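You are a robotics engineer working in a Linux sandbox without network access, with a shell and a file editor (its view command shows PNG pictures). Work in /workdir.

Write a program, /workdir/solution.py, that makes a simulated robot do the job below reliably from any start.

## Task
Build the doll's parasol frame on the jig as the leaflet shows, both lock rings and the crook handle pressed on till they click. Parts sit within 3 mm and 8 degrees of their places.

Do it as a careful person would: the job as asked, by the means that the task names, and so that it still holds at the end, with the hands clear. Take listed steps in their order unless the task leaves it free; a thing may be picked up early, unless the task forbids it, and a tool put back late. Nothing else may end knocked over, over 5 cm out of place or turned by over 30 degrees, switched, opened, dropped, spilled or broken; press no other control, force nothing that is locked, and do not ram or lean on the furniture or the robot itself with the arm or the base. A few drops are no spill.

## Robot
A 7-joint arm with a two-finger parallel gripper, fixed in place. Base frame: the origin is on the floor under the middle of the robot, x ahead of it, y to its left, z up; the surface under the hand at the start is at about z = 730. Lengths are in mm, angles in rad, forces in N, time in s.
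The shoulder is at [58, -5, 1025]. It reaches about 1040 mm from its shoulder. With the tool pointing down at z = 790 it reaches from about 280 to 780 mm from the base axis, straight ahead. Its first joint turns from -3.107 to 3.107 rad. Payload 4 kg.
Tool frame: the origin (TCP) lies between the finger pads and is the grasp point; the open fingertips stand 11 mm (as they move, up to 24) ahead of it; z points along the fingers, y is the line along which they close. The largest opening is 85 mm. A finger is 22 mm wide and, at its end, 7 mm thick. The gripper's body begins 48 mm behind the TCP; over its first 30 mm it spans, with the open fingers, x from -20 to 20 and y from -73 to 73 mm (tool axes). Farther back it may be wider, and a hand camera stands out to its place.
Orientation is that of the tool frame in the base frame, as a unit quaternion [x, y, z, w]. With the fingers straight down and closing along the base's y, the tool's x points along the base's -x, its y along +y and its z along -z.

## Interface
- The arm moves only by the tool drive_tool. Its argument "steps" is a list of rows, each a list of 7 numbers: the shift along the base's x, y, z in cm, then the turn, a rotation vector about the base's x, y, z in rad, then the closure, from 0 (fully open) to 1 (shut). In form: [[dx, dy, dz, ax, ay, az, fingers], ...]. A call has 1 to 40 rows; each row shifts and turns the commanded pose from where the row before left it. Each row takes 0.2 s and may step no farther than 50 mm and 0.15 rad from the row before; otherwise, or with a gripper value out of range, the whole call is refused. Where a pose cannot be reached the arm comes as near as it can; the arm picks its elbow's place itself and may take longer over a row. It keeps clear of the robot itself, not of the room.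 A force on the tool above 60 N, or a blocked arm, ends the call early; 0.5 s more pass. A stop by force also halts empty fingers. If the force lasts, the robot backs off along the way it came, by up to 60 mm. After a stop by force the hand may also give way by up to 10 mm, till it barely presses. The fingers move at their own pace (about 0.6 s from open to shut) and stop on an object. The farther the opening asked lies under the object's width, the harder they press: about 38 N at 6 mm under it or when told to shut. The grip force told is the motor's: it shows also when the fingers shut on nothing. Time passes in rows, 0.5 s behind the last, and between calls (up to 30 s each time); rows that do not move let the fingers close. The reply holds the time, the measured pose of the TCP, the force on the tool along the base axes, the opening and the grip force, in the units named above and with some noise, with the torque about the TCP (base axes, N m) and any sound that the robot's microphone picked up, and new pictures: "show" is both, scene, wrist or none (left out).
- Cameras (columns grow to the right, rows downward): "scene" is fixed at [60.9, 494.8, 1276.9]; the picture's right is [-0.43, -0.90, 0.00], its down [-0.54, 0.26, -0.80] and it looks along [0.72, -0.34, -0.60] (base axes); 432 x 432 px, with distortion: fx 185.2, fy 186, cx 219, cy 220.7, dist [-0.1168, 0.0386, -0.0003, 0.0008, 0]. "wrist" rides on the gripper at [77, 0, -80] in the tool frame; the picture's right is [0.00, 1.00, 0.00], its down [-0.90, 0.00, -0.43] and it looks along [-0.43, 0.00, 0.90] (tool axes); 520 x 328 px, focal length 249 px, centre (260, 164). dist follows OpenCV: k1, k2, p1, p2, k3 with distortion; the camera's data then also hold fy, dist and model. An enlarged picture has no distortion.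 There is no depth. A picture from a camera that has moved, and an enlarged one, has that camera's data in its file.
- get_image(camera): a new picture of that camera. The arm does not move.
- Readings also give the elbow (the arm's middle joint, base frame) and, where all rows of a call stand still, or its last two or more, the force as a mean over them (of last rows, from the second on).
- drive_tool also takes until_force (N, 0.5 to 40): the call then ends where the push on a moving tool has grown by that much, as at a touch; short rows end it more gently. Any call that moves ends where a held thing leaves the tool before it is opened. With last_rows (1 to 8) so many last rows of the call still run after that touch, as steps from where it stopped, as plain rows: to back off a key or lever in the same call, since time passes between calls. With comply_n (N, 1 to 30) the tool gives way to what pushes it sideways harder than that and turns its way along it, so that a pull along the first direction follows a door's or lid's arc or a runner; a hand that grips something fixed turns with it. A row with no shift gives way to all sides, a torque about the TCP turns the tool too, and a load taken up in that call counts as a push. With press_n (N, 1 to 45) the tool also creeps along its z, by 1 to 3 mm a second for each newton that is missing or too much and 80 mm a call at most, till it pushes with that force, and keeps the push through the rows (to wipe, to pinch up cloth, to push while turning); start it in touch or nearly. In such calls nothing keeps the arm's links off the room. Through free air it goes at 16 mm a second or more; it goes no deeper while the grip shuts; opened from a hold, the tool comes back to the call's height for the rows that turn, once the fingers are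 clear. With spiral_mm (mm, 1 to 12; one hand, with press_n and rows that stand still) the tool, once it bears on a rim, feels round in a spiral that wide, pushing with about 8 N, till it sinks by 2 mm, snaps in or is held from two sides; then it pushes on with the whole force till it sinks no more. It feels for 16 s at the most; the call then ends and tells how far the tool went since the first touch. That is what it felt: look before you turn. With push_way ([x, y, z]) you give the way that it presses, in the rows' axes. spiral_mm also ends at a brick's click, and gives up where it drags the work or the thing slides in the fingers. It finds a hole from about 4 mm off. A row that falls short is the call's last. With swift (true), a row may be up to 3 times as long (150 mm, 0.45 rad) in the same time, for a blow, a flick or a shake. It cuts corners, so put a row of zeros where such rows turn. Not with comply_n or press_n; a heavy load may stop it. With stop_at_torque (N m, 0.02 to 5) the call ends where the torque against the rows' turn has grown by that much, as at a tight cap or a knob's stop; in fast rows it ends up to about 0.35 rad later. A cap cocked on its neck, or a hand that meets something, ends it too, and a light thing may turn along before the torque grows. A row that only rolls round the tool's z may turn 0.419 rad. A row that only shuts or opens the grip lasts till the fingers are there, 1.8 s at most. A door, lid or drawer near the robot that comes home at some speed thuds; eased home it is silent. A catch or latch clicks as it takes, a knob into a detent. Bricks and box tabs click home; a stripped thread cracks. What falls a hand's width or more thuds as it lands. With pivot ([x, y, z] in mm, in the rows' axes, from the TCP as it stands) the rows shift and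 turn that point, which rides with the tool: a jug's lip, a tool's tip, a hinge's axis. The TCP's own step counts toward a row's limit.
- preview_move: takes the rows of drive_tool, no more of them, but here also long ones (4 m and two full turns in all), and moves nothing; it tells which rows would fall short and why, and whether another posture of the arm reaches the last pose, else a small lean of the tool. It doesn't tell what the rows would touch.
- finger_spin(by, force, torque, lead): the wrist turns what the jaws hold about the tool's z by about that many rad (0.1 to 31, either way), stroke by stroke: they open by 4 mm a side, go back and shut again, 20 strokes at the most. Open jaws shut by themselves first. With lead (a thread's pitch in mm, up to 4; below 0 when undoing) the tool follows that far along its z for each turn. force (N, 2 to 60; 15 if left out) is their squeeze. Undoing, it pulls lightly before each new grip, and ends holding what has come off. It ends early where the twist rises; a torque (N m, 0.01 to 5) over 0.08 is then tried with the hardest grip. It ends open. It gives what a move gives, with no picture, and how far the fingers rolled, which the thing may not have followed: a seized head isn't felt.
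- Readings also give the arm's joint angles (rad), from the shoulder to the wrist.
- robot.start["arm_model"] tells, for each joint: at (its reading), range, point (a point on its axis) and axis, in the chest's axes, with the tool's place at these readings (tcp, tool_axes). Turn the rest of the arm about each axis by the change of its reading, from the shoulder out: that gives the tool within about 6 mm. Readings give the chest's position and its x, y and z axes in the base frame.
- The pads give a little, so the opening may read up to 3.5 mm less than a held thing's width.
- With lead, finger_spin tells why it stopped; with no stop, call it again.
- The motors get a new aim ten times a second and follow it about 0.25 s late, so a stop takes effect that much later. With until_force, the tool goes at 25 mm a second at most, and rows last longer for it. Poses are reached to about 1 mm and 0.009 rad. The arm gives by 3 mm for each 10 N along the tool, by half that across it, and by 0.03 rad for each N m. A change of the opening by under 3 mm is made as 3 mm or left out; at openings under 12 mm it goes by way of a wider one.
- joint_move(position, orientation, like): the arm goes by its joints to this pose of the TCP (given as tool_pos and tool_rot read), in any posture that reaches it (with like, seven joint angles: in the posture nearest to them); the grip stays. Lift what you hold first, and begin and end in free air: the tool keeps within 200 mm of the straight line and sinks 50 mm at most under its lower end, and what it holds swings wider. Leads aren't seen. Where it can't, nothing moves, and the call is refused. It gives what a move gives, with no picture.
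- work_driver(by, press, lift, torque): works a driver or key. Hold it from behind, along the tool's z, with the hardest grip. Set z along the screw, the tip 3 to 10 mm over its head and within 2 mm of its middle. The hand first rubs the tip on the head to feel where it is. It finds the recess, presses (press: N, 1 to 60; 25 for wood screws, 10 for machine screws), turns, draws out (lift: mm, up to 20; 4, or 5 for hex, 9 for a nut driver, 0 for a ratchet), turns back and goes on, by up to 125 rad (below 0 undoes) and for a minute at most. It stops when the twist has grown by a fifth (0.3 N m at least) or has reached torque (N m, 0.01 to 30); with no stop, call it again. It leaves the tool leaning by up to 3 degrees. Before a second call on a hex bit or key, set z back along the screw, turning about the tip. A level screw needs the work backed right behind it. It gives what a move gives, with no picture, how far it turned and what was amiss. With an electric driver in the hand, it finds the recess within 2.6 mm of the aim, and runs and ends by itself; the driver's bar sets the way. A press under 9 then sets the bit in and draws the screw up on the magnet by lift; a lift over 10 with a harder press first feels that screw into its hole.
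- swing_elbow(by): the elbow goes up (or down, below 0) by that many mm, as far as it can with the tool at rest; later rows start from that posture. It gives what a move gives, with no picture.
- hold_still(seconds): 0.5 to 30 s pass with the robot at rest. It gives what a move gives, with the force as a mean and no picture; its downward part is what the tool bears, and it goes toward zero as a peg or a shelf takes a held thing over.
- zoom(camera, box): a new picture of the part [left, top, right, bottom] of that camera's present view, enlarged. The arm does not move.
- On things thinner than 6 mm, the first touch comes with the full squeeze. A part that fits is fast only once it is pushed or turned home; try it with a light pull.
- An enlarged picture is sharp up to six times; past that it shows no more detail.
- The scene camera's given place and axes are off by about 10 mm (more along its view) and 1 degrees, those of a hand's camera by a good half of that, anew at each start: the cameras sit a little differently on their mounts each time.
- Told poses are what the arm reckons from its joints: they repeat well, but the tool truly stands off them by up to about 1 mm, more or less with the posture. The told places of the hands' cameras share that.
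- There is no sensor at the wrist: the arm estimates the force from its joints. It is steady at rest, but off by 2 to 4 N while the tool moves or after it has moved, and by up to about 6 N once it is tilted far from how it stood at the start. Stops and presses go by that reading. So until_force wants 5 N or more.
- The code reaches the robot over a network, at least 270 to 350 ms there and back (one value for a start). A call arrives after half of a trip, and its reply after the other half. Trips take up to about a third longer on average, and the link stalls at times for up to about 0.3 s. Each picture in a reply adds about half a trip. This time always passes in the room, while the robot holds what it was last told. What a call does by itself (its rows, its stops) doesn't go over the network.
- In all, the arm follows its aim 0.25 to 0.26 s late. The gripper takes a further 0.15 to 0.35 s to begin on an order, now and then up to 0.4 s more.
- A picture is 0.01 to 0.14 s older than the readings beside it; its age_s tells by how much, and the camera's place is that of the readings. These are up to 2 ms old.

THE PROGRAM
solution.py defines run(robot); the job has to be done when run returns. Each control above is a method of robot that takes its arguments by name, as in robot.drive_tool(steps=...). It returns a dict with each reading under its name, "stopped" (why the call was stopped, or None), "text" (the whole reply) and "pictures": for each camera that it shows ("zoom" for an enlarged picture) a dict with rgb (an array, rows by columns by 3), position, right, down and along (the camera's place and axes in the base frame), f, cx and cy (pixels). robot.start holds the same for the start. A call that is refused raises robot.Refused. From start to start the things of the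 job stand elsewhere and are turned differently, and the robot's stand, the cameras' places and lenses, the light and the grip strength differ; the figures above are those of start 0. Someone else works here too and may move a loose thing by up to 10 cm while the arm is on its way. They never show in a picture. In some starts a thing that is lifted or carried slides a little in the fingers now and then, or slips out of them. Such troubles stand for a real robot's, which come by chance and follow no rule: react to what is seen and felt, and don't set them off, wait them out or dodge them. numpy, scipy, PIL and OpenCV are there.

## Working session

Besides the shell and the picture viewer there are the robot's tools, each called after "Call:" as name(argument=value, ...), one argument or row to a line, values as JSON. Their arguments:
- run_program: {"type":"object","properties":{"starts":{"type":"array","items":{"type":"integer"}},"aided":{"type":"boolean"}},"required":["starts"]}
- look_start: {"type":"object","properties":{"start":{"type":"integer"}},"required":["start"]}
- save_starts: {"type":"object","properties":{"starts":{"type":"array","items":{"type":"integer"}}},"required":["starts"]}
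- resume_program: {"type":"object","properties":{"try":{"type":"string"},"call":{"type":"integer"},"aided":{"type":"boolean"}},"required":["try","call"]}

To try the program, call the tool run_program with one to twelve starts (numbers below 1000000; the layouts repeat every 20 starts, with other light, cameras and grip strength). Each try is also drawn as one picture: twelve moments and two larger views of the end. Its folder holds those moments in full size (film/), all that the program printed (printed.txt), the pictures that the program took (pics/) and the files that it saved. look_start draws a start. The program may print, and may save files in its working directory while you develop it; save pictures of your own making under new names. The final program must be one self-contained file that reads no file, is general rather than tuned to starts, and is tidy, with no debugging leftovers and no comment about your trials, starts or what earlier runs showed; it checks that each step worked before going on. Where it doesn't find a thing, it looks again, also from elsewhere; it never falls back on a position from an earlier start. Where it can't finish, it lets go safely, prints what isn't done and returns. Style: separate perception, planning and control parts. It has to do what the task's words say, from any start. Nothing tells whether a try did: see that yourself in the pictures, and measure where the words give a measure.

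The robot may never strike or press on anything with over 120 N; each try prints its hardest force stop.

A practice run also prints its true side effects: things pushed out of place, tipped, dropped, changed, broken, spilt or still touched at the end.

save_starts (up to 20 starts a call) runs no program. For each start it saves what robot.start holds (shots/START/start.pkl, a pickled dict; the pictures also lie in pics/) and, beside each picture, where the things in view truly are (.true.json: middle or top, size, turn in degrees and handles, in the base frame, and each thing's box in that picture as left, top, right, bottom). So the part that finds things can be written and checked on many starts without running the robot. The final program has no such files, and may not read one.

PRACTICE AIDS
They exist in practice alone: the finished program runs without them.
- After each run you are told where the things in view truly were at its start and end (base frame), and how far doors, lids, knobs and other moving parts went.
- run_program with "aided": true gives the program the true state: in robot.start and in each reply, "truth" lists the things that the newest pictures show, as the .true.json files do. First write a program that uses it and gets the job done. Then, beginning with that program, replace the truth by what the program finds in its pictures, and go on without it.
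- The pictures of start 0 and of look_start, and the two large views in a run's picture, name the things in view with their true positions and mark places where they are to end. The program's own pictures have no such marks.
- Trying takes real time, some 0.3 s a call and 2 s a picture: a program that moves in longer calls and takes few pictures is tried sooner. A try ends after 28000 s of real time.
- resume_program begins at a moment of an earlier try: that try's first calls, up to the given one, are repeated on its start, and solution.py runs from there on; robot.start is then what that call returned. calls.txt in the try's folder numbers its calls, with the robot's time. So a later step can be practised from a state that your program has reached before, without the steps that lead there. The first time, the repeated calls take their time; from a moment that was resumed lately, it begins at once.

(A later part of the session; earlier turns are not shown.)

```bash
cd /workdir && cat src/00_geometry.py src/10_models.py
```

```text
"""Builds the doll's parasol frame on its jig.

The file has five parts: geometry, models of the things, perception, planning and control;
the job at its end puts them together. Lengths are in mm, angles in rad, forces in N.
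Poses are 4 x 4 matrices in the base frame unless their name says otherwise.
"""
import contextlib
import functools
import itertools
from dataclasses import dataclass, field

import cv2
import numpy as np
from scipy.ndimage import map_coordinates
from scipy.spatial import ConvexHull
from scipy.spatial.transform import Rotation

# ======================================================================================
# Geometry
# ======================================================================================

DEG = np.pi / 180
SIXTH = np.pi / 3
UP = np.array([0.0, 0.0, 1.0])


def shift(x=0.0, y=0.0, z=0.0):
    pose = np.eye(4)
    pose[:3, 3] = x, y, z
    return pose


def turn(vector):
    pose = np.eye(4)
    pose[:3, :3] = cv2.Rodrigues(np.asarray(vector, float))[0]
    return pose


def turn_x(angle):
    return turn([angle, 0, 0])


def turn_y(angle):
    return turn([0, angle, 0])


def turn_z(angle):
    return turn([0, 0, angle])


def inverse(pose):
    result = np.eye(4)
    result[:3, :3] = pose[:3, :3].T
    result[:3, 3] = -pose[:3, :3].T @ pose[:3, 3]
    return result


def apply(pose, points):
    return np.asarray(points, float) @ pose[:3, :3].T + pose[:3, 3]


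def rotation_vector(matrix):
    return Rotation.from_matrix(matrix[:3, :3]).as_rotvec()


def nudged(pose, twist):
    """The pose moved along and turned about its own axes."""
    return pose @ shift(*twist[:3]) @ turn(twist[3:])


def twist_between(start, end):
    step = inverse(start) @ end
    return np.r_[step[:3, 3], rotation_vector(step)]


def gap(first, second):
    """Distance and angle between two poses."""
    twist = twist_between(first, second)
    return norm(twist[:3]), norm(twist[3:])


def raised(pose, height):
    return shift(z=height) @ pose


def norm(vectors):
    return np.linalg.norm(vectors, axis=-1)


def unit(vectors):
    return vectors / np.maximum(norm(vectors), 1e-9)[..., None]


def wrap(angle, period=2 * np.pi):
    return (angle + period / 2) % period - period / 2


def bearing(vector):
    return np.arctan2(vector[1], vector[0])


def heading(angle):
    return np.array([np.cos(angle), np.sin(angle), 0.0])


def yaw_of(pose):
    return bearing(pose[:3, 0])


def tilt_of(pose):
    return np.arccos(np.clip(pose[2, 2], -1, 1))


def level_pose(place, yaw):
    return shift(*place) @ turn_z(yaw)


def swing(start, end):
    """The shortest turn that takes one direction to another."""
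    axis = np.cross(start, end)
    if norm(axis) < 1e-9:
        axis = 1e-12 * np.cross(start, [0.6, 0.64, 0.48])
    return turn(axis / norm(axis) * np.arctan2(norm(axis), start @ end))


def circle(radius, z=0.0, count=48, phase=0.0):
    angles = phase + np.arange(count) * 2 * np.pi / count
    return np.c_[radius * np.cos(angles), radius * np.sin(angles), np.full(count, z)]


def rounded(corners, radius, steps=4):
    """A convex counter-clockwise outline with its corners rounded."""
    corners, outline = np.asarray(corners, float), []
    for before, corner, after in zip(np.roll(corners, 1, 0), corners, np.roll(corners, -1, 0)):
        first = bearing(corner - before) - np.pi / 2
        sweep = wrap(bearing(after - corner) - np.pi / 2 - first)
        centre = corner - heading(first + sweep / 2)[:2] * radius / np.cos(sweep / 2)
        outline += [centre + radius * heading(first + sweep * k / steps)[:2] for k in range(steps + 1)]
    return np.array(outline)


def rectangle(half_x, half_y):
    return np.array([[half_x, -half_y], [half_x, half_y], [-half_x, half_y], [-half_x, -half_y]], float)


def zero_line(grid, values):
    """The segments along which a value, given at the points of a grid, is zero."""
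    both = np.dstack([grid, values + 1e-9])
    starts = np.stack([both[:-1, :-1], both[:-1, 1:], both[1:, 1:], both[1:, :-1]], 2).reshape(-1, 4, 4)
    ends = np.roll(starts, -1, 1)
    crossed = starts[..., 3] * ends[..., 3] < 0
    starts, ends = starts[crossed], ends[crossed]
    return (starts + (ends - starts) * starts[:, 3:] / (starts[:, 3:] - ends[:, 3:]))[:, :3].reshape(-1, 2, 3)


class Shape:
    """A rigid thing: its sharp edges, its round sides and the convex solids that fill it."""

    def __init__(self):
        self.edges = np.zeros((0, 2, 3))
        self.barrels = np.zeros((0, 8))
        self.bends = []
        self.solids = []
        self._packed = None

    def loop(self, points):
        self.edges = np.concatenate([self.edges, np.stack([points, np.roll(points, -1, 0)], 1)])
        return self

    def solid(self, points, edges=True):
        """Adds the convex hull of the points."""
        points = np.asarray(points, float)
        hull = ConvexHull(points)
        _, distinct = np.unique(np.round(hull.equations, 3) + 0.0, axis=0, return_index=True)
        self.solids.append((hull.equations[distinct], points[hull.vertices]))
        if edges:
            pairs = {tuple(sorted(np.delete(face, k)))
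                     for face, plane, neighbours in zip(hull.simplices, hull.equations, hull.neighbors)
                     for k, other in enumerate(neighbours) if plane[:3] @ hull.equations[other, :3] < 0.93}
            self.edges = np.concatenate([self.edges, points[np.array(sorted(pairs))]])
        return self

    def prism(self, outline, bottom, top, edges=True):
        return self.solid([[x, y, z] for z in (bottom, top) for x, y in np.asarray(outline)[:, :2]], edges)

    def box(self, xs, ys, zs, edges=True):
        return self.solid(list(itertools.product(xs, ys, zs)), edges)

    def barrel(self, start, end, radius, end_radius=None):
        """Adds a round side, whose outline depends on where it is seen from."""
        row = np.r_[start, end, radius, radius if end_radius is None else end_radius]
        self.barrels = np.vstack([self.barrels, row])
        return self

    def bend(self, sections, radius):
        """Adds a bent tube through the origins of these poses, along their z axes."""
        rings = np.array([apply(pose, circle(radius, 0, 24)[np.arange(25) % 24]) for pose in sections])
        self.bends.append((rings, np.array(sections)[:, None, :3, 3]))
        for start, end in zip(sections[::2], sections[2::2]):
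            self.solid(np.vstack([apply(pose, circle(radius - 0.2, 0, 8)) for pose in (start, end)]), False)
        return self

    def turned(self, profile, bore=()):
        """Adds a body of revolution about z; profile and bore list (radius, z) from below."""
        for radius, z in (*profile, *bore):
            self.loop(circle(radius, z))
        for (r0, z0), (r1, z1) in zip(profile, profile[1:]):
            if z1 - z0 > 2:
                self.barrel([0, 0, z0], [0, 0, z1], r0, r1)
        if not bore:
            return self.solid(np.vstack([circle(r, z, 12) for r, z in profile]), False)
        for k in range(8):
            ring = [circle(r, z, 16)[[2 * k, 2 * k + 1, (2 * k + 2) % 16]] for r, z in profile]
            ring += [circle(r / np.cos(np.pi / 8), z, 8)[[k, (k + 1) % 8]] for r, z in bore]
            self.solid(np.vstack(ring), False)
        return self

    def add(self, other, pose):
        self.edges = np.concatenate([self.edges, apply(pose, other.edges)])
        ends = [apply(pose, other.barrels[:, k:k + 3]) for k in (0, 3)]
        self.barrels = np.vstack([self.barrels, np.c_[ends[0], ends[1], other.barrels[:, 6:]]])
        self.bends += [(apply(pose, rings), apply(pose, spine)) for rings, spine in other.bends]
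        self.solids += [(planes @ inverse(pose), apply(pose, corners)) for planes, corners in other.solids]
        return self

    def outline(self, eye):
        """All edges, with the sides of the barrels and the bends as they are seen from the eye."""
        start, end, radii = self.barrels[:, :3], self.barrels[:, 3:6], self.barrels[:, 6:]
        axis = unit(end - start)
        towards = eye - start
        towards = towards - axis * np.sum(towards * axis, 1, keepdims=True)
        cosine = np.minimum(radii[:, 0] / np.maximum(norm(towards), 1e-6), 1)[:, None]
        front, side = unit(towards) * cosine, np.cross(axis, unit(towards)) * np.sqrt(1 - cosine ** 2)
        sides = [np.stack([start + out * radii[:, :1], end + out * radii[:, 1:]], 1)
                 for out in (front + side, front - side)]
        contours = [zero_line(rings, np.sum((rings - spine) * (eye - rings), 2)) for rings, spine in self.bends]
        return np.concatenate([self.edges, *sides, *contours])

    @property
    def corners(self):
        return np.vstack([corners for _, corners in self.solids])

    @property
    def spheres(self):
        """Middles and radii of spheres round the solids."""
        if self._packed is None:
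            middles = np.array([(c.min(0) + c.max(0)) / 2 for _, c in self.solids])
            self._packed = middles, np.array([norm(c - m).max() for (_, c), m in zip(self.solids, middles)])
        return self._packed

    def hides(self, points, eye, margin=-0.12):
        """Which of the points this shape, grown by the margin, hides from the eye."""
        hidden = np.zeros(len(points), bool)
        if not self.solids or not len(points):
            return hidden
        rays = eye - points
        middles, radii = self.spheres
        offsets = middles[:, None] - points
        along = np.clip(np.sum(offsets * rays, 2) / np.sum(rays * rays, 1), 0, 1)
        near = norm(offsets - along[..., None] * rays) < radii[:, None] + max(margin, 0)
        for k in np.flatnonzero(near.any(1)):
            which = np.flatnonzero(near[k] & ~hidden)
            planes = self.solids[k][0]
            height = points[which] @ planes[:, :3].T + planes[:, 3] - margin
            rate = rays[which] @ planes[:, :3].T
            crossing = -height / np.where(np.abs(rate) < 1e-9, 1e-9, rate)
            enter = np.where(rate <= -1e-9, crossing, 0).max(1, initial=0)
            leave = np.where(rate > -1e-9, crossing, 1).min(1, initial=1)
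            hidden[which] = enter < leave
        return hidden

    def clearance(self, points, limit):
        """For each point, a lower bound of its distance from the shape, up to the limit."""
        result = np.full(len(points), float(limit))
        middles, radii = self.spheres
        near = norm(middles[:, None] - points) < radii[:, None] + limit
        for k in np.flatnonzero(near.any(1)):
            planes, which = self.solids[k][0], np.flatnonzero(near[k])
            result[which] = np.minimum(result[which], (points[which] @ planes[:, :3].T + planes[:, 3]).max(1))
        return result


# ======================================================================================
# Models of the things and of the hand
# ======================================================================================

TABLE_Z = 730.0
SLAB_TOP = 12.0
LANES = (-85, -51, -17, 17, 51, 85)
STICK_TOP = 200.0
PIN_RADIUS = 16.1
MAX_OPENING = 85.0


def jig_shape():
    """Origin under the stick on the table, x towards a fork."""
    jig = Shape().prism(rounded(circle(165, 0, 6)[:, :2], 20), 0, 16)
    jig.turned([(49.9, 16), (49.9, 26), (47.9, 28)]).turned([(9.5, 28), (9.5, 34)])
    jig.solid(np.vstack([circle(r, z, 6, SIXTH / 2) for r, z in ((5.2, 34), (5.2, 168), (4.2, 170))]))
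    jig.turned([(3.03, 170), (3.03, 198.85), (1.9, STICK_TOP)])
    fork = Shape().box((128, 140), (-11, 11), (16, 40))
    for side in (1, -1):
        fork.solid([(x, side * y, z) for x in (128, 140) for y, z in ((3.1, 40), (11, 40), (11, 49), (5.7, 49))])
    for k in range(6):
        jig.add(fork, turn_z(k * SIXTH))
    return jig


def hub_shape(top):
    """The notch or the runner: origin in the middle of the underside, x along a slot."""
    mirror = turn_z(SIXTH) @ np.diag([1, -1, 1, 1.0])
    ridge = heading(SIXTH / 2)

    def both_sides(points):
        return np.vstack([points, apply(mirror, points)])

    def at(radius, z):
        return radius * ridge + [0, 0, z]

    sector = Shape().solid(both_sides([(x, 3.17, z) for x in (9.2, 25.03) for z in (0, 9)]
                                      + [at(25.45, 0), at(25.45, 9)]), False)
    lip = Shape().solid([(x, 3.17, z) for x in (19.2, 25.03) for z in (9, 12)] + [(20.15, 4.36, 14.5), (24.7, 4.36, 14.5)]
                        + [at(22.17, 9), at(22.17, 12), at(23.27, 14.5), at(25.45, 9), at(25.45, 14.5)], False)
    lines = [[(10, 3.17, 0), (25.03, 3.17, 0), at(25.45, 0), at(25.45, 14.5), (24.7, 4.36, 14.5), (20.15, 4.36, 14.5),
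              at(23.27, 14.5)],
             [(25.03, 3.17, 0), (25.03, 3.17, 12), (24.7, 4.36, 14.5)],
             [(10, 3.17, 9), (19.2, 3.17, 9), at(22.17, 9)],
             [(19.2, 3.17, 9), (19.2, 3.17, 12), (25.03, 3.17, 12)],
             [(19.2, 3.17, 12), (20.15, 4.36, 14.5)]]
    lip.edges = np.array([pair for line in lines for pair in zip(line, line[1:])], float)
    sector.add(lip, np.eye(4)).add(lip, mirror)
    hub = Shape().turned([(10.5, 0), (10.5, top - 1), (9.5, top)])
    hub.loop(circle(5.48, top, 6, SIXTH / 2)).loop(circle(5.48, 0, 6, SIXTH / 2))
    for k in range(6):
        hub.add(sector, turn_z(k * SIXTH))
    return hub


def tube_shape(radius, height, bevel, bore, lead_in):
    """A ring that is the same either way up: origin in the middle of the underside."""
    return Shape().turned([(radius - bevel, 0), (radius, bevel), (radius, height - bevel), (radius - bevel, height)],
                          [(bore + lead_in, 0), (bore, lead_in), (bore, height - lead_in), (bore + lead_in, height)])


def cup_shape():
    """Origin in the middle of the open underside."""
    cup = Shape().turned([(14.6, 0), (15, 0.4), (15, 9.3), (15, 11.75), (14.05, 13)], [(12.45, 0), (12.45, 10)])
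    return cup.loop(circle(3.35, 13)).loop(circle(3.85, 10)).solid(np.vstack([circle(13.9, z, 12) for z in (10, 13)]), False)


def crook_shape():
    """Origin in the middle of the socket's mouth, the hook towards x."""
    sections = [shift(18, 0, 41) @ turn_y(angle) @ shift(-18) for angle in np.linspace(0, 3.45, 25)]
    crook = Shape().turned([(6.5, 0), (6.5, 16.6), (6.5, 41.1)]).bend(sections, 6.4)
    return crook.loop(apply(sections[-1], circle(6.4)))


def rod_shape(near, far, half_width, half_height, bevel):
    """A rib's or stretcher's bar and cross pin: origin in the pin, x along the bar."""
    profile = [(x, side * z) for side in (1, -1) for x, z in (
        (near, half_height - bevel), (near + bevel, half_height), (far - bevel, half_height), (far, half_height - bevel))]
    rod = Shape().solid([(x, y, z) for x, z in profile for y in (-half_width, half_width)])
    return rod.add(Shape().turned([(1.5, -6.2), (1.5, 6.2)]), turn_x(np.pi / 2))


def rib_shape():
    rib = rod_shape(-4, 148.7, 2.5, 3.85, 2.4)
    for side in (1, -1):
        section = ((2.5, -3), (3.85, -3), (5.87, 12.1), (4.55, 12.1), (2.5, 3.85))
        rib.solid([(x, side * y, z) for x in (63.85, 80) for y, z in section])
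    return rib


def slab_shape(half_x, half_y):
    return Shape().prism(rounded(rectangle(half_x, half_y), 8, 3), 0, SLAB_TOP)


def board_shape():
    """Origin under the middle, y from the hubs' pegs to the crook's socket."""
    board = slab_shape(85, 145)
    board.add(Shape().turned([(13.2, 12), (13.2, 26)], [(7.1, 12), (7.1, 26)]), shift(30, 105))
    board.add(Shape().turned([(21, 12), (21, 15)], [(15.8, 12), (15.8, 15)]), shift(42, 35))
    for x in (-42, 42):
        board.add(Shape().turned([(4, 12), (4, 21), (3, 22)]), shift(x, -105))
        board.add(Shape().turned([(14, 12), (14, 18)]).turned([(9.5, 18), (9.5, 23)]), shift(x, -35))
    board.add(Shape().turned([(4.5, 12), (4.5, 22)]), shift(-42, 35))
    return board.add(Shape().turned([(7, 12), (7, 16)]).turned([(2.5, 16), (2.5, 22)]), shift(-42, 105))


def rack_shape():
    """Origin under the middle, x along the rods from pin to tip."""
    rack = slab_shape(150, 107.5)
    for x in (-112, -68, -10, 105.3):
        rack.box((x - 4, x + 4), (-100, 100), (12, 22))
        for lane, side in itertools.product(LANES, (1, -1)):
            rack.box((x - 4, x + 4), (lane + side * 3.6, lane + side * 7.4), (22, 26))
    return rack


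def leaflet_shape():
    """Origin in the middle of the sheet's lower edge, x towards its back."""
    sheet = np.array([[0, -210, 0], [145, -210, 265], [145, 210, 265], [0, 210, 0]], float)
    return Shape().loop(sheet).solid(np.vstack([sheet, [[193, -210, 0], [193, 210, 0]]]), False)


def fingertip(opening):
    """How far the fingertips stand ahead of the TCP."""
    return np.sqrt(57.15 ** 2 - (opening / 2 - 5.3) ** 2) - 32.45


@functools.cache
def pads_shape(opening):
    pads, tip, half = Shape(), fingertip(opening), opening / 2
    for side in (1, -1):
        pads.box((-11, 11), (side * half, side * (half + 6.6)), (tip - 37.5, tip))
        pads.box((-8, 8), (side * (half + 6), side * (half + 13.5)), (tip - 40, tip - 6), False)
    return pads


@functools.cache
def links_shape(opening):
    """The fingers behind their pads, the gripper's body and the wrist, in the tool frame."""
    hand, tip, half = Shape(), fingertip(opening), opening / 2
    for side in (1, -1):
        links = ((half, tip - 36), (half + 17, tip - 36), (half + 31, tip - 50), (62 + 0.13 * opening, -62 - 0.33 * opening),
                 (30, -100), (5, -80))
        hand.solid([(x, side * y, z) for x in (-19.5, 19.5) for y, z in links], False)
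    hand.box((-20, 20), (-25, 25), (-100, -48), False).box((-55, -30), (-18, 18), (-119, -81), False)
    return hand.solid(np.vstack([circle(r, z, 10) for r, z in ((39, -99), (39, -230), (50, -280), (50, -350))]), False)


@functools.cache
def bulk_shape(opening):
    """All of the hand but the pads, with its cameras."""
    hand = Shape().add(links_shape(opening), np.eye(4)).box((35, 82), (-46, 46), (-165, -130), False)
    bracket = ((84, -80), (99, -99), (80, -113), (60, -92), (37, -124), (37, -112))
    return hand.solid([(x, y, z) for y in (-16, 16) for x, z in bracket], False)


def tool_axes(side, lean=0.0):
    """The tool pointing down with its camera towards the bearing `side`, and leaning over to it."""
    return turn_z(side) @ turn_x(np.pi) @ turn_y(-lean)


@dataclass(eq=False)
class Body:
    """A shape at a pose. In a fit it may stray from that pose by `slack`, along and about its axes."""
    shape: Shape
    pose: np.ndarray
    slack: tuple = (0,) * 6
    in_hand: bool = False
    score: float = 0.0
    evidence: float = 0.0


@dataclass(eq=False)
class Grip:
    """The tool's pose in a part's frame. A part that is gripped askew may settle into another grip."""
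    pose: np.ndarray
    width: float
    cost: float
    play: float = 12.0
    settled: "Grip" = None

    @property
    def opening(self):
        return max(self.width + self.play, 12.5)

    def moved(self, before=np.eye(4), after=np.eye(4), cost=0.0):
        return Grip(before @ self.pose @ after, self.width, self.cost + cost, self.play,
                    self.settled and self.settled.moved(before, after))


def pinch(width, lean, x, z, cost, play=12.0):
    """The grip, closing along y, that has the pads' lowest corners at x and z."""
    pose = shift(x, 0, z) @ tool_axes(0, lean) @ shift(-11 if lean >= 0 else 11, 0, -fingertip(width))
    return Grip(pose, width, cost, play)


def round_grips(width, floor, top, cost=0.0):
    """Grips across a round side that reaches from floor to top; leaning ones let the stick pass the hand."""
    grips = []
    for lean, x in ((0, 11), (15, 6), (25, 2), (32, 1), (38, 1), (44, 1), (45, 3), (45, 8), (58, 3.5)):
        covered = top - floor - x * np.tan(lean * DEG)
        if covered > 3:
            grips.append(pinch(width, lean * DEG, x, floor, cost + 6 / covered + (lean / 40) ** 2))
    return grips


def with_flipped(grips, height):
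    """Adds the grips that take the part from its other end."""
    return grips + [grip.moved(shift(z=height) @ turn_x(np.pi), cost=1) for grip in grips]


def with_reversed(grips, cost):
    """Adds the same grips with the camera on the other side."""
    return grips + [grip.moved(after=turn_z(np.pi), cost=cost) for grip in grips]


def crook_grips():
    """Grips over the hook of a standing crook, and across the shaft of a lying one."""
    over = [pinch(13, lean * DEG, x, 33, abs(lean) / 30) for lean, x in ((0, 15), (15, 9), (-15, -7), (30, 3), (-30, -3))]
    across = [pinch(13, lean * DEG, 3, 9, 2).moved(turn_z(side * np.pi / 2)) for lean in (45, 55, 75) for side in (1, -1)]
    return with_reversed(over, -0.3) + with_reversed(across, 1)


# Colours are ranges of brightness, hue (degrees, from yellow towards red) and chroma; see View.tint.
ANY = ((-9, 9), (-180, 180), (0, 9))
TABLE_TOP = ((-0.5, 0.2), (-53, -37), (0.12, 0.19))
WOOD = ((-1.0, 0.3), (28, 38), (0.33, 0.48))
BAMBOO = ((-0.9, 0.5), (15, 23), (0.32, 0.6))
BLUE = ((-0.8, 0.0), (-143, -127), (0.2, 0.35))
WHITE = ((0.2, 0.8), (-180, 180), (0, 0.07))
BLACK = ((-2.5, -0.7), (-180, 180), (0, 0.12))
GREEN = ((-1.7, -0.4), (-64, -44), (0.35, 0.85))
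GOLD = ((-1.2, 0.5), (5, 18), (0.7, 1.8))
RED = ((-1.3, 0.0), (68, 96), (0.6, 1.4))
BROWN = ((-1.4, -0.45), (39, 60), (0.3, 0.7))


@dataclass(eq=False)
class Kind:
    """A kind of part. It looks the same after each of so many turns (0: after any), and perhaps flipped over."""
    name: str
    shape: Shape
    colour: tuple
    grips: list
    turns: int = 1
    flip_height: float = None

    def twins(self):
        """The poses in which the part looks the same."""
        count = self.turns or 24
        flips = [np.eye(4)] + ([] if self.flip_height is None else [shift(z=self.flip_height) @ turn_x(np.pi)])
        return [flip @ turn_z(2 * np.pi * k / count) for flip in flips for k in range(count)]

    def middle(self):
        return (self.shape.corners.min(0) + self.shape.corners.max(0)) / 2

    def radius(self):
        return norm(self.shape.corners - self.middle).max()

    def paint(self):
        """The part's colours, each with points that show it and with its weight."""
        return [(self.colour, np.array([corners.mean(0) for _, corners in self.shape.solids]), 1.0)]

    def grips_at(self, pose):
        return self.grips

    def resting(self, pose):
        """The part turned as in the pose, with its middle over the origin and its lowest point at z = 0."""
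        pose = shift(*-apply(pose, self.middle)) @ pose
        return raised(pose, -apply(pose, self.shape.corners)[:, 2].min())

    def lies(self):
        """The distinct ways in which the part may lie or lean."""
        ups, symmetries = [], np.array(self.twins)[:, :3, :3]
        for tilt, spin in itertools.product(np.arange(0, 181, 15) * DEG, np.arange(0, 360, 15) * DEG):
            up = np.sin(tilt) * heading(spin) + np.cos(tilt) * UP
            if all((symmetries @ up @ other).max() < np.cos(9 * DEG) for other in ups):
                ups.append(up)
        return [pose for pose in (self.resting(swing(up, UP)) for up in ups) if apply(pose, self.middle)[2] < 35]


@dataclass(eq=False)
class Rod(Kind):
    """A rib or a stretcher: its bar's tip and section, where it is best gripped, at which leans, and its brass."""
    tip: float = 0.0
    section: tuple = ()
    holds: tuple = ()
    leans: tuple = ()
    brass: tuple = ()

    def paint(self):
        return [(self.colour, np.linspace([2, 0, 0], [self.tip - 2, 0, 0], 24), 0.7), (GOLD, np.array(self.brass), 0.3)]

    def grips_at(self, pose):
        """Grips across the faces that are nearest to upright, with the pads flat on them or nearer to upright."""
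        roll, grips = np.arctan2(-pose[2, 1], pose[2, 2]), []
        for quarter in range(4):
            askew = wrap(roll - quarter * np.pi / 2)
            shares = (0,) if abs(askew) < 3 * DEG else (0, 1) if abs(askew) < 14 * DEG else (0, 0.5, 1)
            for share, x, lean, under in itertools.product(shares, self.holds, self.leans, (4, -0.9, -1.8)):
                if abs(askew) < 55 * DEG:
                    grips.append(self._grip(quarter, share * askew, x, lean * DEG, under))
        return with_reversed(grips, 1.5)

    def _grip(self, quarter, askew, x, lean, under):
        across, upright = self.section[::-1] if quarter % 2 else self.section
        cosine, sine = np.cos(askew), abs(np.sin(askew))
        cost = min(abs(x - self.holds[0]) / 20, 1.2) + 1.7 * max(-under, 0) + 5 * sine + (quarter % 2) * abs(lean) / 0.3
        flat = pinch(across, lean, x + np.copysign(11, lean), -(upright * cosine + across * sine) / 2 - under, cost,
                     7.0 if quarter % 2 else 12.0).moved(turn_x(quarter * np.pi / 2))
        return Grip(turn_x(askew) @ flat.pose, across * cosine + upright * sine, cost, flat.play, flat if askew else None)


PIN_ENDS = ((0, 4.6, 0), (0, -4.6, 0))
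HUB_RIM_GRIPS = with_flipped(round_grips(50.1, 1.5, 12, 0.8), 14.5)
NOTCH = Kind("notch", hub_shape(24), BLACK, round_grips(21, 15.5, 23) + HUB_RIM_GRIPS, 6)
RUNNER = Kind("runner", hub_shape(44), GREEN, round_grips(21, 22, 43) + HUB_RIM_GRIPS, 6)
RING = Kind("lock ring", tube_shape(25, 8, 1, 10.75, 1.4), WHITE, round_grips(50, 1.2, 7), 0, 8)
SLEEVE = Kind("sleeve", tube_shape(8.8, 22, 0.5, 5.35, 1.15), GOLD, round_grips(17.6, 4, 21.5), 0, 22)
CUP = Kind("tip cup", cup_shape(), GOLD, with_flipped(round_grips(30, 1.5, 12.5), 13) + round_grips(30, 4, 12.5), 0)
COLLAR = Kind("collar", tube_shape(8.95, 11, 2.2, 3.3, 1.05), RED, round_grips(17.8, 1.2, 8.8), 0, 11)
CROOK = Kind("crook handle", crook_shape(), BROWN, crook_grips())
RIB = Rod("rib", rib_shape(), BAMBOO, [], 1, None, 148.7, (5, 7.7), (50, 44, 22, 100, 120, 141), (8, 4, 0, -12, -22, -32, -42),
          (*PIN_ENDS, *((x, y, 8.5) for x in (68, 76) for y in (-4.6, 4.6))))
STRETCHER = Rod("stretcher", rod_shape(-3, 86.2, 1.95, 2.9, 1.8), RED, [], 1, 0, 86.2, (3.9, 5.8), (47, 43, 39, 20, 62, 79),
                (-20, -25, -15, -32, 0, 12), PIN_ENDS)


@dataclass(eq=False)
class Part(Body):
    kind: Kind = None

    @property
    def middle(self):
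        return apply(self.pose, self.kind.middle)


@dataclass(eq=False)
class Fixture:
    """A thing that stands on the table: the level and the outline of its coloured patch, how many times that
    outline repeats in a turn, and the parts that the fixture holds at first."""
    name: str
    shape: Shape
    colour: tuple
    level: float
    patch: np.ndarray
    turns: int
    holds: list = field(default_factory=list)


JIG = Fixture("jig", jig_shape(), BLUE, 16, circle(165, 0, 6), 6)
LEAFLET = Fixture("leaflet", leaflet_shape(), WHITE, 0, np.c_[rectangle(15, 210) + [15, 0], np.zeros(4)], 1)
BOARD = Fixture("board", board_shape(), WOOD, SLAB_TOP, np.c_[rectangle(85, 145), np.zeros(4)], 2,
                [(RING, shift(-42, -35, 18)), (RING, shift(42, -35, 18)), (SLEEVE, shift(-42, 35, 12)),
                 (COLLAR, shift(-42, 105, 16)), (CROOK, shift(29.8, 105, 12.4) @ turn_y(3.7 * DEG))])
RACK = Fixture("rack", rack_shape(), WOOD, SLAB_TOP, np.c_[rectangle(150, 107.5), np.zeros(4)], 2,
               [(kind, shift(x, lane, z)) for kind, x, z in ((RIB, -25, 25.85), (STRETCHER, -132, 24.9)) for lane in LANES])
FIXTURES = (JIG, BOARD, RACK, LEAFLET)
```

```bash
cd /workdir && cat src/20_fitting.py src/30_finding.py
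```

```text
# ======================================================================================
# Perception: pictures and the fitting of shapes to them
# ======================================================================================

NOMINAL_MOUNT = shift(77, 0, -80) @ turn_y(-25.45 * DEG) @ turn_z(np.pi / 2)
TABLE_CAST = 0.11
PIXEL_MIDDLE = 0.5
FINGER_MARGIN = 1.0
SAMPLES_PER_VIEW = 60
CHANCE_SCORE = 0.25


class Lens:
    """The hand's camera: its told place on the tool, how it truly stands off that, and the table's tone in it."""

    def __init__(self):
        self.told_places = []
        self.pose = np.eye(4)
        self.table_tone = None

    @property
    def told(self):
        return nudged(NOMINAL_MOUNT, np.median(self.told_places, 0))

    def note(self, tool, picture):
        self.told_places.append(twist_between(tool @ NOMINAL_MOUNT, told_camera(picture)))

    def balance(self, views):
        """Takes the green table top in these views as the measure of all colours."""
        tones = np.vstack([view.logs[::3, ::3].reshape(-1, 3) for view in views])
        green = (tones[:, 0] > 4) & (tones[:, 1:].max(1) < 0.02) & (np.abs(tones[:, 1:].sum(1) + 2 * TABLE_CAST) < 0.14)
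        self.table_tone = np.median(tones[green] if green.any() else tones, 0)


def told_camera(picture):
    pose = shift(*picture["position"])
    pose[:3, :3] = Rotation.from_matrix(np.c_[picture["right"], picture["down"], picture["along"]]).as_matrix()
    return pose


class View:
    """A picture of the hand's camera, without distortion."""

    def __init__(self, picture, lens, opening):
        self.focal, self.centre = picture["f"], np.array([picture["cx"], picture["cy"]], float)
        self.matrix = np.vstack([np.c_[self.focal * np.eye(2), self.centre - PIXEL_MIDDLE], UP])
        self.rgb = np.ascontiguousarray(picture["rgb"])
        if picture.get("dist") is not None and np.any(picture["dist"]):
            bent = self.matrix @ np.diag([1, picture.get("fy", self.focal) / self.focal, 1])
            self.rgb = cv2.undistort(self.rgb, bent, np.asarray(picture["dist"], float), None, self.matrix)
        self.size = np.array(self.rgb.shape[1::-1])
        self.lens, self.told = lens, told_camera(picture)
        self.tool = self.told @ inverse(lens.told)
        self.fingers = [Body(shape(round(opening)), np.eye(4), in_hand=True) for shape in (pads_shape, links_shape)]
        self.tone = cv2.GaussianBlur(np.sqrt(self.rgb.astype(np.float32) + 6), (0, 0), 0.8)
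        self.noise = 0.02 + float(np.median(norm(np.diff(self.tone[::4], axis=1))))
        self._likeness = {}

    @property
    def camera(self):
        return self.told @ self.lens.pose

    @property
    def eye(self):
        return self.camera[:3, 3]

    @property
    def logs(self):
        """Logarithms of each pixel's brightness, and of its red and its blue over its green."""
        red, green, blue = np.log(cv2.GaussianBlur(self.rgb.astype(np.float32), (0, 0), 0.6) + 4).transpose(2, 0, 1)
        return np.dstack([(red + green + blue) / 3, red - green, blue - green])

    def tint(self):
        """Each pixel's brightness against the table top, and its hue and chroma with the light's cast taken out."""
        brightness, red, blue = (self.logs - self.lens.table_tone).transpose(2, 0, 1)
        return brightness, np.arctan2(red - TABLE_CAST, TABLE_CAST - blue), np.hypot(red - TABLE_CAST, TABLE_CAST - blue)

    def likeness(self, colour):
        """How well each pixel has the colour, from 0 to 1."""
        if colour not in self._likeness:
            (brightness, hue, chroma), ranges = self.tint, np.array(colour) * [[1], [DEG], [1]]
            middle, half = ranges.mean(1), np.ptp(ranges, axis=1) / 2
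            offs = ((np.abs(brightness - middle[0]) - half[0]) / 0.15,
                    (np.abs(wrap(hue - middle[1])) - half[1]) * chroma / (0.008 + 0.015 * chroma),
                    (np.abs(chroma - middle[2]) - half[2]) / (0.02 + 0.05 * chroma))
            self._likeness[colour] = np.exp(-0.5 * sum(np.maximum(off, 0) ** 2 for off in offs)).astype(np.float32)
        return self._likeness[colour]

    def uncovered(self, bodies=()):
        """The pixels that look well down, past the fingers and the given bodies."""
        grid = np.dstack(np.meshgrid(*(np.linspace(0, size, 12) for size in self.size)))
        mask = (cv2.resize(self.rays(grid)[..., 2], tuple(self.size)) < -0.3).astype(np.uint8)
        for body in [*bodies, *self.fingers]:
            pose = self.pose_of(body)
            for _, corners in body.shape.solids:
                corners = apply(pose, corners)
                corners = corners[apply(inverse(self.camera), corners)[:, 2] > 5]
                if len(corners):
                    outline = cv2.convexHull(np.round(np.clip(self.project(corners), -4000, 4000)).astype(np.int32))
                    cv2.fillConvexPoly(mask, outline, 0)
                    cv2.polylines(mask, [outline], True, 0, 1 + round(2.5 * min(self.scale_at(corners[0]), 6)))
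        return mask.astype(np.float32)

    def pose_of(self, body):
        return self.tool @ body.pose if body.in_hand else body.pose

    def project(self, points):
        local = apply(inverse(self.camera), points)
        return self.centre + self.focal * local[..., :2] / np.maximum(local[..., 2:], 1.0) - PIXEL_MIDDLE

    def rays(self, pixels):
        flat = (np.asarray(pixels, float) + PIXEL_MIDDLE - self.centre) / self.focal
        return unit(np.concatenate([flat, np.ones_like(flat[..., :1])], -1) @ self.camera[:3, :3].T)

    def scale_at(self, point):
        """Pixels for each mm at that point."""
        return self.focal / max(apply(inverse(self.camera), point)[2], 20.0)

    def frames(self, pixels, border=2):
        return np.all((pixels >= border) & (pixels <= self.size - 1 - border), -1)

    def hidden(self, points, bodies, margin=0.4):
        """Which points the fingers or the given bodies, grown by the margin, hide."""
        hidden = np.zeros(len(points), bool)
        for body in [*bodies, *self.fingers]:
            back = inverse(self.pose_of(body))
            grown = max(margin, FINGER_MARGIN) if body in self.fingers else margin
            hidden |= body.shape.hides(apply(back, points), apply(back, self.eye), grown)
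        return hidden

    def edge_samples(self, body, others=(), spacing=5.0, border=2):
        """Points on the body's visible edges (own frame), their pixels and the edges' normals there."""
        pose = self.pose_of(body)
        eye = apply(inverse(pose), self.eye)
        edges = body.shape.outline(eye)
        lengths = norm(np.diff(self.project(apply(pose, edges)), axis=1)[:, 0])
        ends = np.cumsum(np.minimum(lengths, 1500))
        marks = np.arange(spacing / 2, ends[-1], spacing)
        which = np.searchsorted(ends, marks)
        part = 1 - (ends[which] - marks) / np.minimum(lengths[which], 1500)
        along = edges[which, 1] - edges[which, 0]
        points = edges[which, 0] + part[:, None] * along
        pixels = self.project(apply(pose, points))
        keep = np.flatnonzero(self.frames(pixels, border))
        keep = keep[~body.shape.hides(points[keep], eye)]
        keep = keep[~self.hidden(apply(pose, points[keep]), [other for other in others if other is not body], -0.12)]
        tangents = unit(self.project(apply(pose, points[keep] + 0.01 * unit(along[keep]))) - pixels[keep])
        return points[keep], pixels[keep], tangents[:, ::-1] * [1, -1]

    def steps(self, pixels, normals, reach):
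        """The brightness or colour steps along each normal: their offsets and their strengths (0 to 1)."""
        offsets = np.arange(-reach - 2, reach + 3, dtype=np.float32)
        profile = 0
        for aside in (-1.5, 0, 1.5):
            start = pixels + aside * normals[:, ::-1] * [1, -1]
            grid = (start[:, None] + offsets[None, :, None] * normals[:, None]).astype(np.float32)
            profile = profile + cv2.remap(self.tone, grid, None, cv2.INTER_LINEAR, borderMode=cv2.BORDER_REPLICATE)
        slope = norm(profile[:, 2:] - profile[:, :-2]) / 6
        before, middle, after = slope[:, :-2], slope[:, 1:-1], slope[:, 2:]
        peak = (middle >= before) & (middle > after)
        where = offsets[2:-2] + 0.5 * (before - after) / np.minimum(before - 2 * middle + after, -1e-6) * peak
        strength = peak * middle ** 2 / (middle ** 2 + (3 * self.noise) ** 2) * (middle > 1.2 * self.noise)
        best = np.argsort(-middle * peak, 1)[:, :6]
        return np.take_along_axis(where, best, 1), np.take_along_axis(strength, best, 1)


def pixel_rates(view, body, points, normals):
    """How far the samples move along their normals as the body and as the camera is nudged."""
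    to_camera = inverse(view.camera) @ view.pose_of(body)
    local = apply(to_camera, points)
    across = np.c_[normals, -np.sum(normals * local[:, :2], 1) / local[:, 2]] * view.focal / local[:, 2:]
    own = across @ to_camera[:3, :3]
    return np.c_[own, np.cross(points, own)], -np.c_[across, np.cross(local, across)]


def fit(views, bodies, others=(), reach=8.0, lens_slack=None, wobble=0.0, finest=1.0):
    """Moves the bodies until their edges lie on those in the pictures, and scores each from 0 to 1.

    reach is how far off (pixels) they may be at first. With lens_slack the camera's place on the hand is
    fitted too; with wobble (mm) each picture may have been taken that far from its told place.
    """
    lens = views[0].lens
    movers = [*bodies, *([lens] if lens_slack is not None else [])]
    slack = np.concatenate([body.slack for body in bodies] + [lens_slack] * (lens_slack is not None)
                           + [np.r_[[wobble] * 3, [wobble / 600] * 3]] * len(views))
    free = slack > 0
    origins, told = [mover.pose for mover in movers], [view.told for view in views]
    total = np.zeros(len(slack))
    rounds = max(int(np.ceil(np.log2(max(reach / finest, 1)))), 1)
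    for width in [*np.geomspace(reach / 1.5, finest, rounds + 1), finest]:
        rates, places, strengths, shares, owners = [], [], [], [], []
        for v, view in enumerate(views):
            for b, body in enumerate(bodies):
                points, pixels, normals = view.edge_samples(body, [*others, *bodies], 4.0 + width)
                if not len(points):
                    continue
                rate = np.zeros((len(points), len(slack)))
                rate[:, 6 * b:6 * b + 6], by_camera = pixel_rates(view, body, points, normals)
                if lens_slack is not None:
                    rate[:, 6 * len(bodies):6 * len(movers)] = by_camera
                if not body.in_hand:
                    rate[:, 6 * (len(movers) + v):6 * (len(movers) + v + 1)] = by_camera
                where, strength = view.steps(pixels, normals, int(2.5 * width) + 1)
                rates.append(rate[:, free] * slack[free])
                places.append(where)
                strengths.append(strength)
                shares.append(np.full(len(points), min(1.0, SAMPLES_PER_VIEW / len(points))))
                owners.append(np.full(len(points), b))
        if not rates:
            for body in bodies:
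                body.score = body.evidence = 0.0
            break
        rates, places, strengths, shares, owners = map(np.concatenate, (rates, places, strengths, shares, owners))
        step, so_far = np.zeros(free.sum()), total[free] / slack[free]
        for _ in range(8):
            likeness = strengths * np.exp(-0.5 * ((places - (rates @ step)[:, None]) / width) ** 2)
            support = likeness.sum(1)
            aim = (likeness * places).sum(1) / np.maximum(support, 1e-9)
            weight = shares * support / (support + 0.25) / (0.6 * width) ** 2
            normal = rates.T @ (rates * weight[:, None]) + np.eye(len(step))
            step = np.linalg.solve(normal, rates.T @ (weight * aim) - so_far)
        total[free] += step * slack[free]
        for k, (mover, origin) in enumerate(zip(movers, origins)):
            mover.pose = nudged(origin, total[6 * k:6 * k + 6])
        if wobble:
            for k, (view, place) in enumerate(zip(views, told), len(movers)):
                view.told = nudged(place @ lens.pose, total[6 * k:6 * k + 6]) @ inverse(lens.pose)
        for b, body in enumerate(bodies):
            mine = owners == b
            body.score = float(likeness[mine].max(1).sum() / (mine.sum() + 5))
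            body.evidence = (body.score - CHANCE_SCORE) * np.sqrt(mine.sum())
    for view, place in zip(views, told):
        view.told = place


def best_fit(views, body, poses, others, reach):
    """Fits the body from each of the poses, and leaves it at the one with the most evidence."""
    others = [other for other in others if other is not body]
    trials = [Body(body.shape, pose, body.slack, body.in_hand) for pose in poses]
    for trial in trials:
        fit(views, [trial], others, reach)
    best = max(trials, key=lambda trial: trial.evidence)
    body.pose, body.score, body.evidence = best.pose, best.score, best.evidence
    return trials


# ======================================================================================
# Perception: finding things
# ======================================================================================

LEVEL_STEP = 7.0
COLOUR_WEIGHT = 0.35
SEEN, FOUND = 0.5, 0.62


class Chart:
    """A square of the table as the views show it, redrawn as from straight above in cells."""

    def __init__(self, views, middle, half, cell):
        self.views, self.cell = views, cell
        steps = np.arange(-int(half / cell), int(half / cell)) * cell
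        self.places = np.stack(np.meshgrid(steps, steps), -1) + middle[:2]
        self.masks = [view.uncovered() for view in views]
        self.slopes = functools.cache(self._slopes)

    def mapping(self, view, height, finer=1):
        """The homography from the cells at this height, each split so many times, to the view's pixels."""
        size = self.cell / finer
        x, y = self.places[0, 0] - (self.cell - size) / 2
        return view.matrix @ inverse(view.camera)[:3] @ [[size, 0, x], [0, size, y], [0, 0, TABLE_Z + height], [0, 0, 1]]

    def warped(self, view, image, height, finer=1):
        size = finer * len(self.places)
        return cv2.warpPerspective(image, self.mapping(view, height, finer), (size, size),
                                   flags=cv2.INTER_LINEAR | cv2.WARP_INVERSE_MAP)

    def blurred(self, view, image, share):
        """The view's image, blurred over this share of a cell."""
        scale = view.focal / (view.eye[2] - TABLE_Z)
        return cv2.GaussianBlur(image, (0, 0), max(share * self.cell * scale, 0.3))

    def mean(self, images, masks, heights, quorum):
        """For the cells at each height, the mean of the views' images; it fades where under a quorum shows them."""
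        total = 0
        for view, image, mask in zip(self.views, images, masks):
            both = self.blurred(view, np.dstack([image * mask, mask]), 0.35)
            total = total + np.array([self.warped(view, both, height) for height in heights])
        return total[..., 0] / np.maximum(total[..., 1], quorum)

    def colours(self, colour, height):
        return self.mean([view.likeness(colour) for view in self.views], self.masks, [height], 0.5)[0]

    def _slopes(self, level):
        """For eight directions, how well an edge across that direction shows in each cell at this level."""
        total = 0
        for view, mask in zip(self.views, self.masks):
            tone = self.warped(view, self.blurred(view, view.tone, 0.3), level * LEVEL_STEP, 2)
            shown = cv2.erode(self.warped(view, mask, level * LEVEL_STEP), np.ones((5, 5)))
            dx, dy = cv2.Scharr(tone, -1, 1, 0) / 32, cv2.Scharr(tone, -1, 0, 1) / 32
            xx, yy, xy = (dx * dx).sum(2), (dy * dy).sum(2), (dx * dy).sum(2)
            strength, angle = (xx + yy) / (xx + yy + 0.25 ** 2), 0.5 * np.arctan2(2 * xy, xx - yy)
            maps = np.array([cv2.resize(strength * np.cos(angle - k * np.pi / 8) ** 8, shown.shape, interpolation=cv2.INTER_AREA)
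                             for k in range(8)], np.float32)
            total = total + (maps - maps.mean(0)) * shown / len(self.views)
        return total

    def footprint(self, points, grown=0.0):
        """The cells that the convex outline of these points covers."""
        mask = np.zeros(self.places.shape[:2], np.uint8)
        outline = cv2.convexHull(np.round(16 * (points[:, :2] - self.places[0, 0]) / self.cell).astype(np.int32))
        cv2.fillConvexPoly(mask, outline, 1, shift=4)
        if grown:
            cv2.polylines(mask, [outline], True, 1, 2 * round(grown / self.cell), shift=4)
        return mask

    def find_fixture(self, fixture):
        """The score and the pose with which the fixture's patch best covers its colour, with table top around it."""
        colours = self.colours(fixture.colour, fixture.level) - self.colours(TABLE_TOP, fixture.level)
        stencil, matches = Chart([], np.zeros(2), norm(fixture.patch).max() + 40, self.cell), []
        for yaw in np.arange(0, 2 * np.pi / fixture.turns, 2.5 * DEG):
            patch, whole = apply(turn_z(yaw), fixture.patch), apply(turn_z(yaw), fixture.shape.corners)
            inside = stencil.footprint(patch)
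            around = stencil.footprint(patch, 20) & ~inside & ~stencil.footprint(whole)
            score = cv2.filter2D(colours, -1, inside / inside.sum() - around / around.sum(), borderType=cv2.BORDER_CONSTANT)
            matches.append((score.max() / 2, level_pose([*self.places.reshape(-1, 2)[score.argmax()], TABLE_Z], yaw)))
        return max(matches, key=lambda match: match[0])

    def table(self):
        """The cells of the table top, with all that stands on it."""
        bare = cv2.morphologyEx((self.colours(TABLE_TOP, 0) > 0.6).astype(np.uint8), cv2.MORPH_OPEN, np.ones((3, 3)))
        _, labels, stats, _ = cv2.connectedComponentsWithStats(bare)
        large = np.flatnonzero(stats[1:, cv2.CC_STAT_AREA] * self.cell ** 2 > 100 ** 2) + 1
        return cv2.erode(self.footprint(self.places[np.isin(labels, large)]) if len(large) else bare, np.ones((3, 3)))

    def table_in(self, view):
        """The view's pixels that look onto the table."""
        return cv2.warpPerspective(self.table.astype(np.float32), self.mapping(view, 0), tuple(view.size))

    def spots(self, kind, masks):
        """The likeliest places of a part, with their scores, by its colour or any odd one in the pixels not masked."""
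        heights = np.arange(4, 100 if isinstance(kind, Rod) else STICK_TOP + 20, LEVEL_STEP)
        images = [part_likeness(view, kind) + 0.15 * np.maximum(1 - sum(map(view.likeness, (TABLE_TOP, WOOD, BLUE))), 0)
                  for view in self.views]
        size = min(kind.radius / 2, 12) / self.cell
        blobs = np.array([(cv2.GaussianBlur(layer, (0, 0), size) - cv2.GaussianBlur(layer, (0, 0), 3 * size)) * (1 - height / 700)
                          for layer, height in zip(self.mean(images, masks, heights, 1.8), heights)])
        spots = []
        while len(spots) < 8 and blobs.max() > 0.015:
            level, row, column = np.unravel_index(blobs.argmax(), blobs.shape)
            place = np.r_[self.places[row, column], TABLE_Z + heights[level]]
            spots.append((blobs.max(), place))
            for layer, height in zip(blobs, heights):
                for view in self.views:
                    along = place + (view.eye - place) * (height - heights[level]) / (view.eye[2] - place[2])
                    cell = np.round((along[:2] - self.places[0, 0]) / self.cell).astype(int)
                    cv2.circle(layer, tuple(cell.tolist()), round((kind.radius + 15) / self.cell), 0, -1)
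        return spots

    def scan(self, shape, pose, yaws, count):
        """For each yaw, the score and pose of the best match of a shape that lies as in the pose, anywhere."""
        points, angles = edges_from_above(shape, pose, count)
        levels = np.round((points[:, 2] - TABLE_Z) / LEVEL_STEP).astype(int)
        reach = int(norm(points[:, :2]).max() / self.cell) + 2
        size = len(self.places) - 2 * reach
        matches = []
        for yaw in yaws:
            cells = np.round(apply(turn_z(yaw), points)[:, :2] / self.cell).astype(int) + reach
            ways = np.round((angles + yaw) * 8 / np.pi).astype(int) % 8
            total = np.zeros((size, size), np.float32)
            for (x, y), way, level in zip(cells, ways, levels):
                total += self.slopes(level)[way, y:y + size, x:x + size]
            y, x = np.unravel_index(total.argmax(), total.shape)
            matches.append((total[y, x] / len(points), shift(*self.places[y + reach, x + reach]) @ turn_z(yaw) @ pose))
        return matches


def edges_from_above(shape, pose, count):
    """So many points on the edges that show from above, and the bearings of the edges' normals."""
    eye = apply(inverse(pose), pose[:3, 3] + 1e4 * UP)
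    edges = shape.outline(eye)
    along = np.diff(apply(pose, edges), axis=1)[:, 0]
    ends = np.cumsum(norm(along[:, :2]) * (np.abs(along[:, 2]) < 2 * norm(along[:, :2])))
    marks = (np.arange(6 * count) + 0.5) * ends[-1] / (6 * count)
    which = np.searchsorted(ends, marks)
    points = edges[which, 1] - ((ends[which] - marks) / norm(along[which, :2]))[:, None] * np.diff(edges[which], axis=1)[:, 0]
    keep = np.flatnonzero(~shape.hides(points, eye, -0.02))
    keep = keep[np.linspace(0, len(keep) - 1, count).astype(int)]
    return apply(pose, points[keep]), bearing(along[which[keep]].T) + np.pi / 2


def part_likeness(view, kind):
    """How well each pixel has one of the part's colours, leaving out the thin seams between other colours."""
    likeness = sum(view.likeness(colour) for colour, _, _ in kind.paint)
    return cv2.morphologyEx(np.minimum(likeness, 1), cv2.MORPH_OPEN, np.ones((2, 2)))


def colour_match(kind, pose, views, others=()):
    """How well the views show the part's colours where it would be, from 0 to 1; hidden points count as a half."""
    match = 0.0
    for colour, points, weight in kind.paint:
        points, values = apply(pose, points), [0.5]
        for view in views:
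            pixels = view.project(points)
            shown = view.frames(pixels)
            if others:
                shown[shown] = ~view.hidden(points[shown], others)
            values += list(view.likeness(colour)[tuple(np.round(pixels[shown]).astype(int).T[::-1])])
        match += weight * np.mean(values)
    return match


def judge(part, views, others, reach):
    """Fits the part to the views, and tells how well its edges and its colours agree with them."""
    others = [other for other in others if other is not part]
    fit(views, [part], others, reach * views[0].scale_at(part.middle))
    return part.score + COLOUR_WEIGHT * colour_match(part.kind, part.pose, views, others)


def find_bar(kind, views, masks, place):
    """The two ends of the straight line near the place along which the views best show the rod's colours."""
    chart, rise = Chart(views, place, kind.tip + 15, 2.0), 2.5
    heights = np.arange(max(place[2] - TABLE_Z - 60, 1), place[2] - TABLE_Z + 60, rise)
    volume = chart.mean([part_likeness(view, kind) for view in views], masks, heights, 1.8)
    origin, scale = np.r_[chart.places[0, 0], TABLE_Z + heights[0]], np.array([chart.cell, chart.cell, rise])
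    points = origin + scale * np.argwhere(volume >= 0.7 * volume.max())[:, ::-1]
    random, length = np.random.default_rng(0), 2 * kind.radius
    first, second = points[random.integers(len(points), size=(2, 6000))]
    ends = first[:, None] + unit(second - first)[:, None] * length * ([[0], [1]] - random.random((len(first), 1, 1)))
    for scatter in (3, 2, 1.2, 0.6, 0):
        middles, along = ends.mean(1, keepdims=True), unit(np.diff(ends, axis=1))
        samples = middles + along * length * np.linspace(-0.5, 0.5, 40)[:, None]
        scores = map_coordinates(volume, ((samples - origin) / scale).T[::-1], order=1).mean(0)
        scores *= (norm(along[:, 0]) > 0.5) * np.exp(-(np.maximum(norm(middles[:, 0] - place) - length / 2, 0) / 30) ** 2)
        best = samples[np.argsort(-scores)[:30]][:, [0, -1]]
        ends = np.repeat(best, 30, 0) + scatter * random.normal(size=(900, 2, 3))
    return best[0]


def poses_on_bar(kind, ends):
    """The ways in which a rod may lie between two ends: either way round, and rolled by any angle."""
    rolls = np.arange(0, 360 if kind.flip_height is None else 180, 22.5) * DEG
    return [(0.0, level_pose(ends.mean(0), bearing(along)) @ turn_y(-np.arcsin(along[2])) @ turn_x(roll) @ shift(-kind.middle[0]))
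            for along in (unit(ends[1] - ends[0]), unit(ends[0] - ends[1])) for roll in rolls]


def poses_near(kind, views, place):
    """Poses, with their scores, in which the part's edges match the views: on the table or at about the place's height."""
    cell = 1.0 + kind.radius / 60
    chart = Chart(views, place, 1.7 * kind.radius + 24, cell)
    yaws = np.arange(0, 2 * np.pi, min(15 * DEG, 2 * cell / kind.radius) if kind.turns == 1 else 15 * DEG)
    matches = []
    for lie in kind.lies:
        support = place[2] - TABLE_Z - apply(lie, kind.middle)[2]
        for level in {max(round(support / LEVEL_STEP) + step, 0) for step in (-2, 0, 2)} | ({0} if support < 30 else set()):
            matches += chart.scan(kind.shape, raised(lie, TABLE_Z + level * LEVEL_STEP), yaws, 70)
    return sorted(matches, key=lambda match: -match[0])[:300]


def locate(kind, views, place, others):
    """The part as the close views show it near this place, lying in any way; None if they don't show it."""
    if isinstance(kind, Rod):
        masks = [view.uncovered([other for other in others if isinstance(other, Part)]) for view in views]
        matches, slack = poses_on_bar(kind, find_bar(kind, views, masks, place)), (3, 2, 2, 0.25, 0.03, 0.03)
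    else:
        matches, slack = poses_near(kind, views, place), (4, 4, 4, 0.12, 0.12, 0.12)
    trials = []
    for _, pose in sorted(matches, key=lambda match: -match[0] - COLOUR_WEIGHT * colour_match(kind, match[1], views)):
        if len(trials) < 10 and all(isinstance(kind, Rod) or apart(kind, pose, trial.pose) > 5 for trial in trials):
            trials.append(Part(kind.shape, pose, slack_for(kind, slack), kind=kind))
    worths = [judge(trial, views, others, 2.5) for trial in trials]
    sunk = [max(TABLE_Z - apply(trial.pose, kind.shape.corners)[:, 2].min(), 0) for trial in trials]
    best = max(range(len(trials)), key=lambda k: worths[k] + 0.01 * trials[k].evidence - 0.02 * sunk[k] ** 2)
    trials[best].pose = raised(trials[best].pose, sunk[best])
    return trials[best] if worths[best] > FOUND and sunk[best] < 3 else None


def slack_for(kind, slack):
    """Round parts show no turn about their axis."""
    return np.array(slack, float) * [1, 1, 1, 1, 1, kind.turns > 0]


def sliding_slack(part, normal, slide, spin, firm=0.5):
    """The slack of a part that can slide on a plane and turn on it; the plane's normal is in the part's frame."""
    return slack_for(part.kind, np.r_[slide + (firm - slide) * normal ** 2, 0.01 + spin * np.abs(normal)])


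def apart(kind, first, second):
    """How far a part's points must move to get from one pose to the other, or to a twin of it."""
    sizes = np.ptp(kind.shape.corners, axis=0) / 2
    marks = kind.middle + np.vstack([np.diag(sizes), -np.diag(sizes)])
    if not kind.turns:
        marks = kind.middle + kind.radius * np.array([UP, -UP])
    return min(norm(apply(first, marks) - apply(second @ twin, marks)).max() for twin in kind.twins)
```

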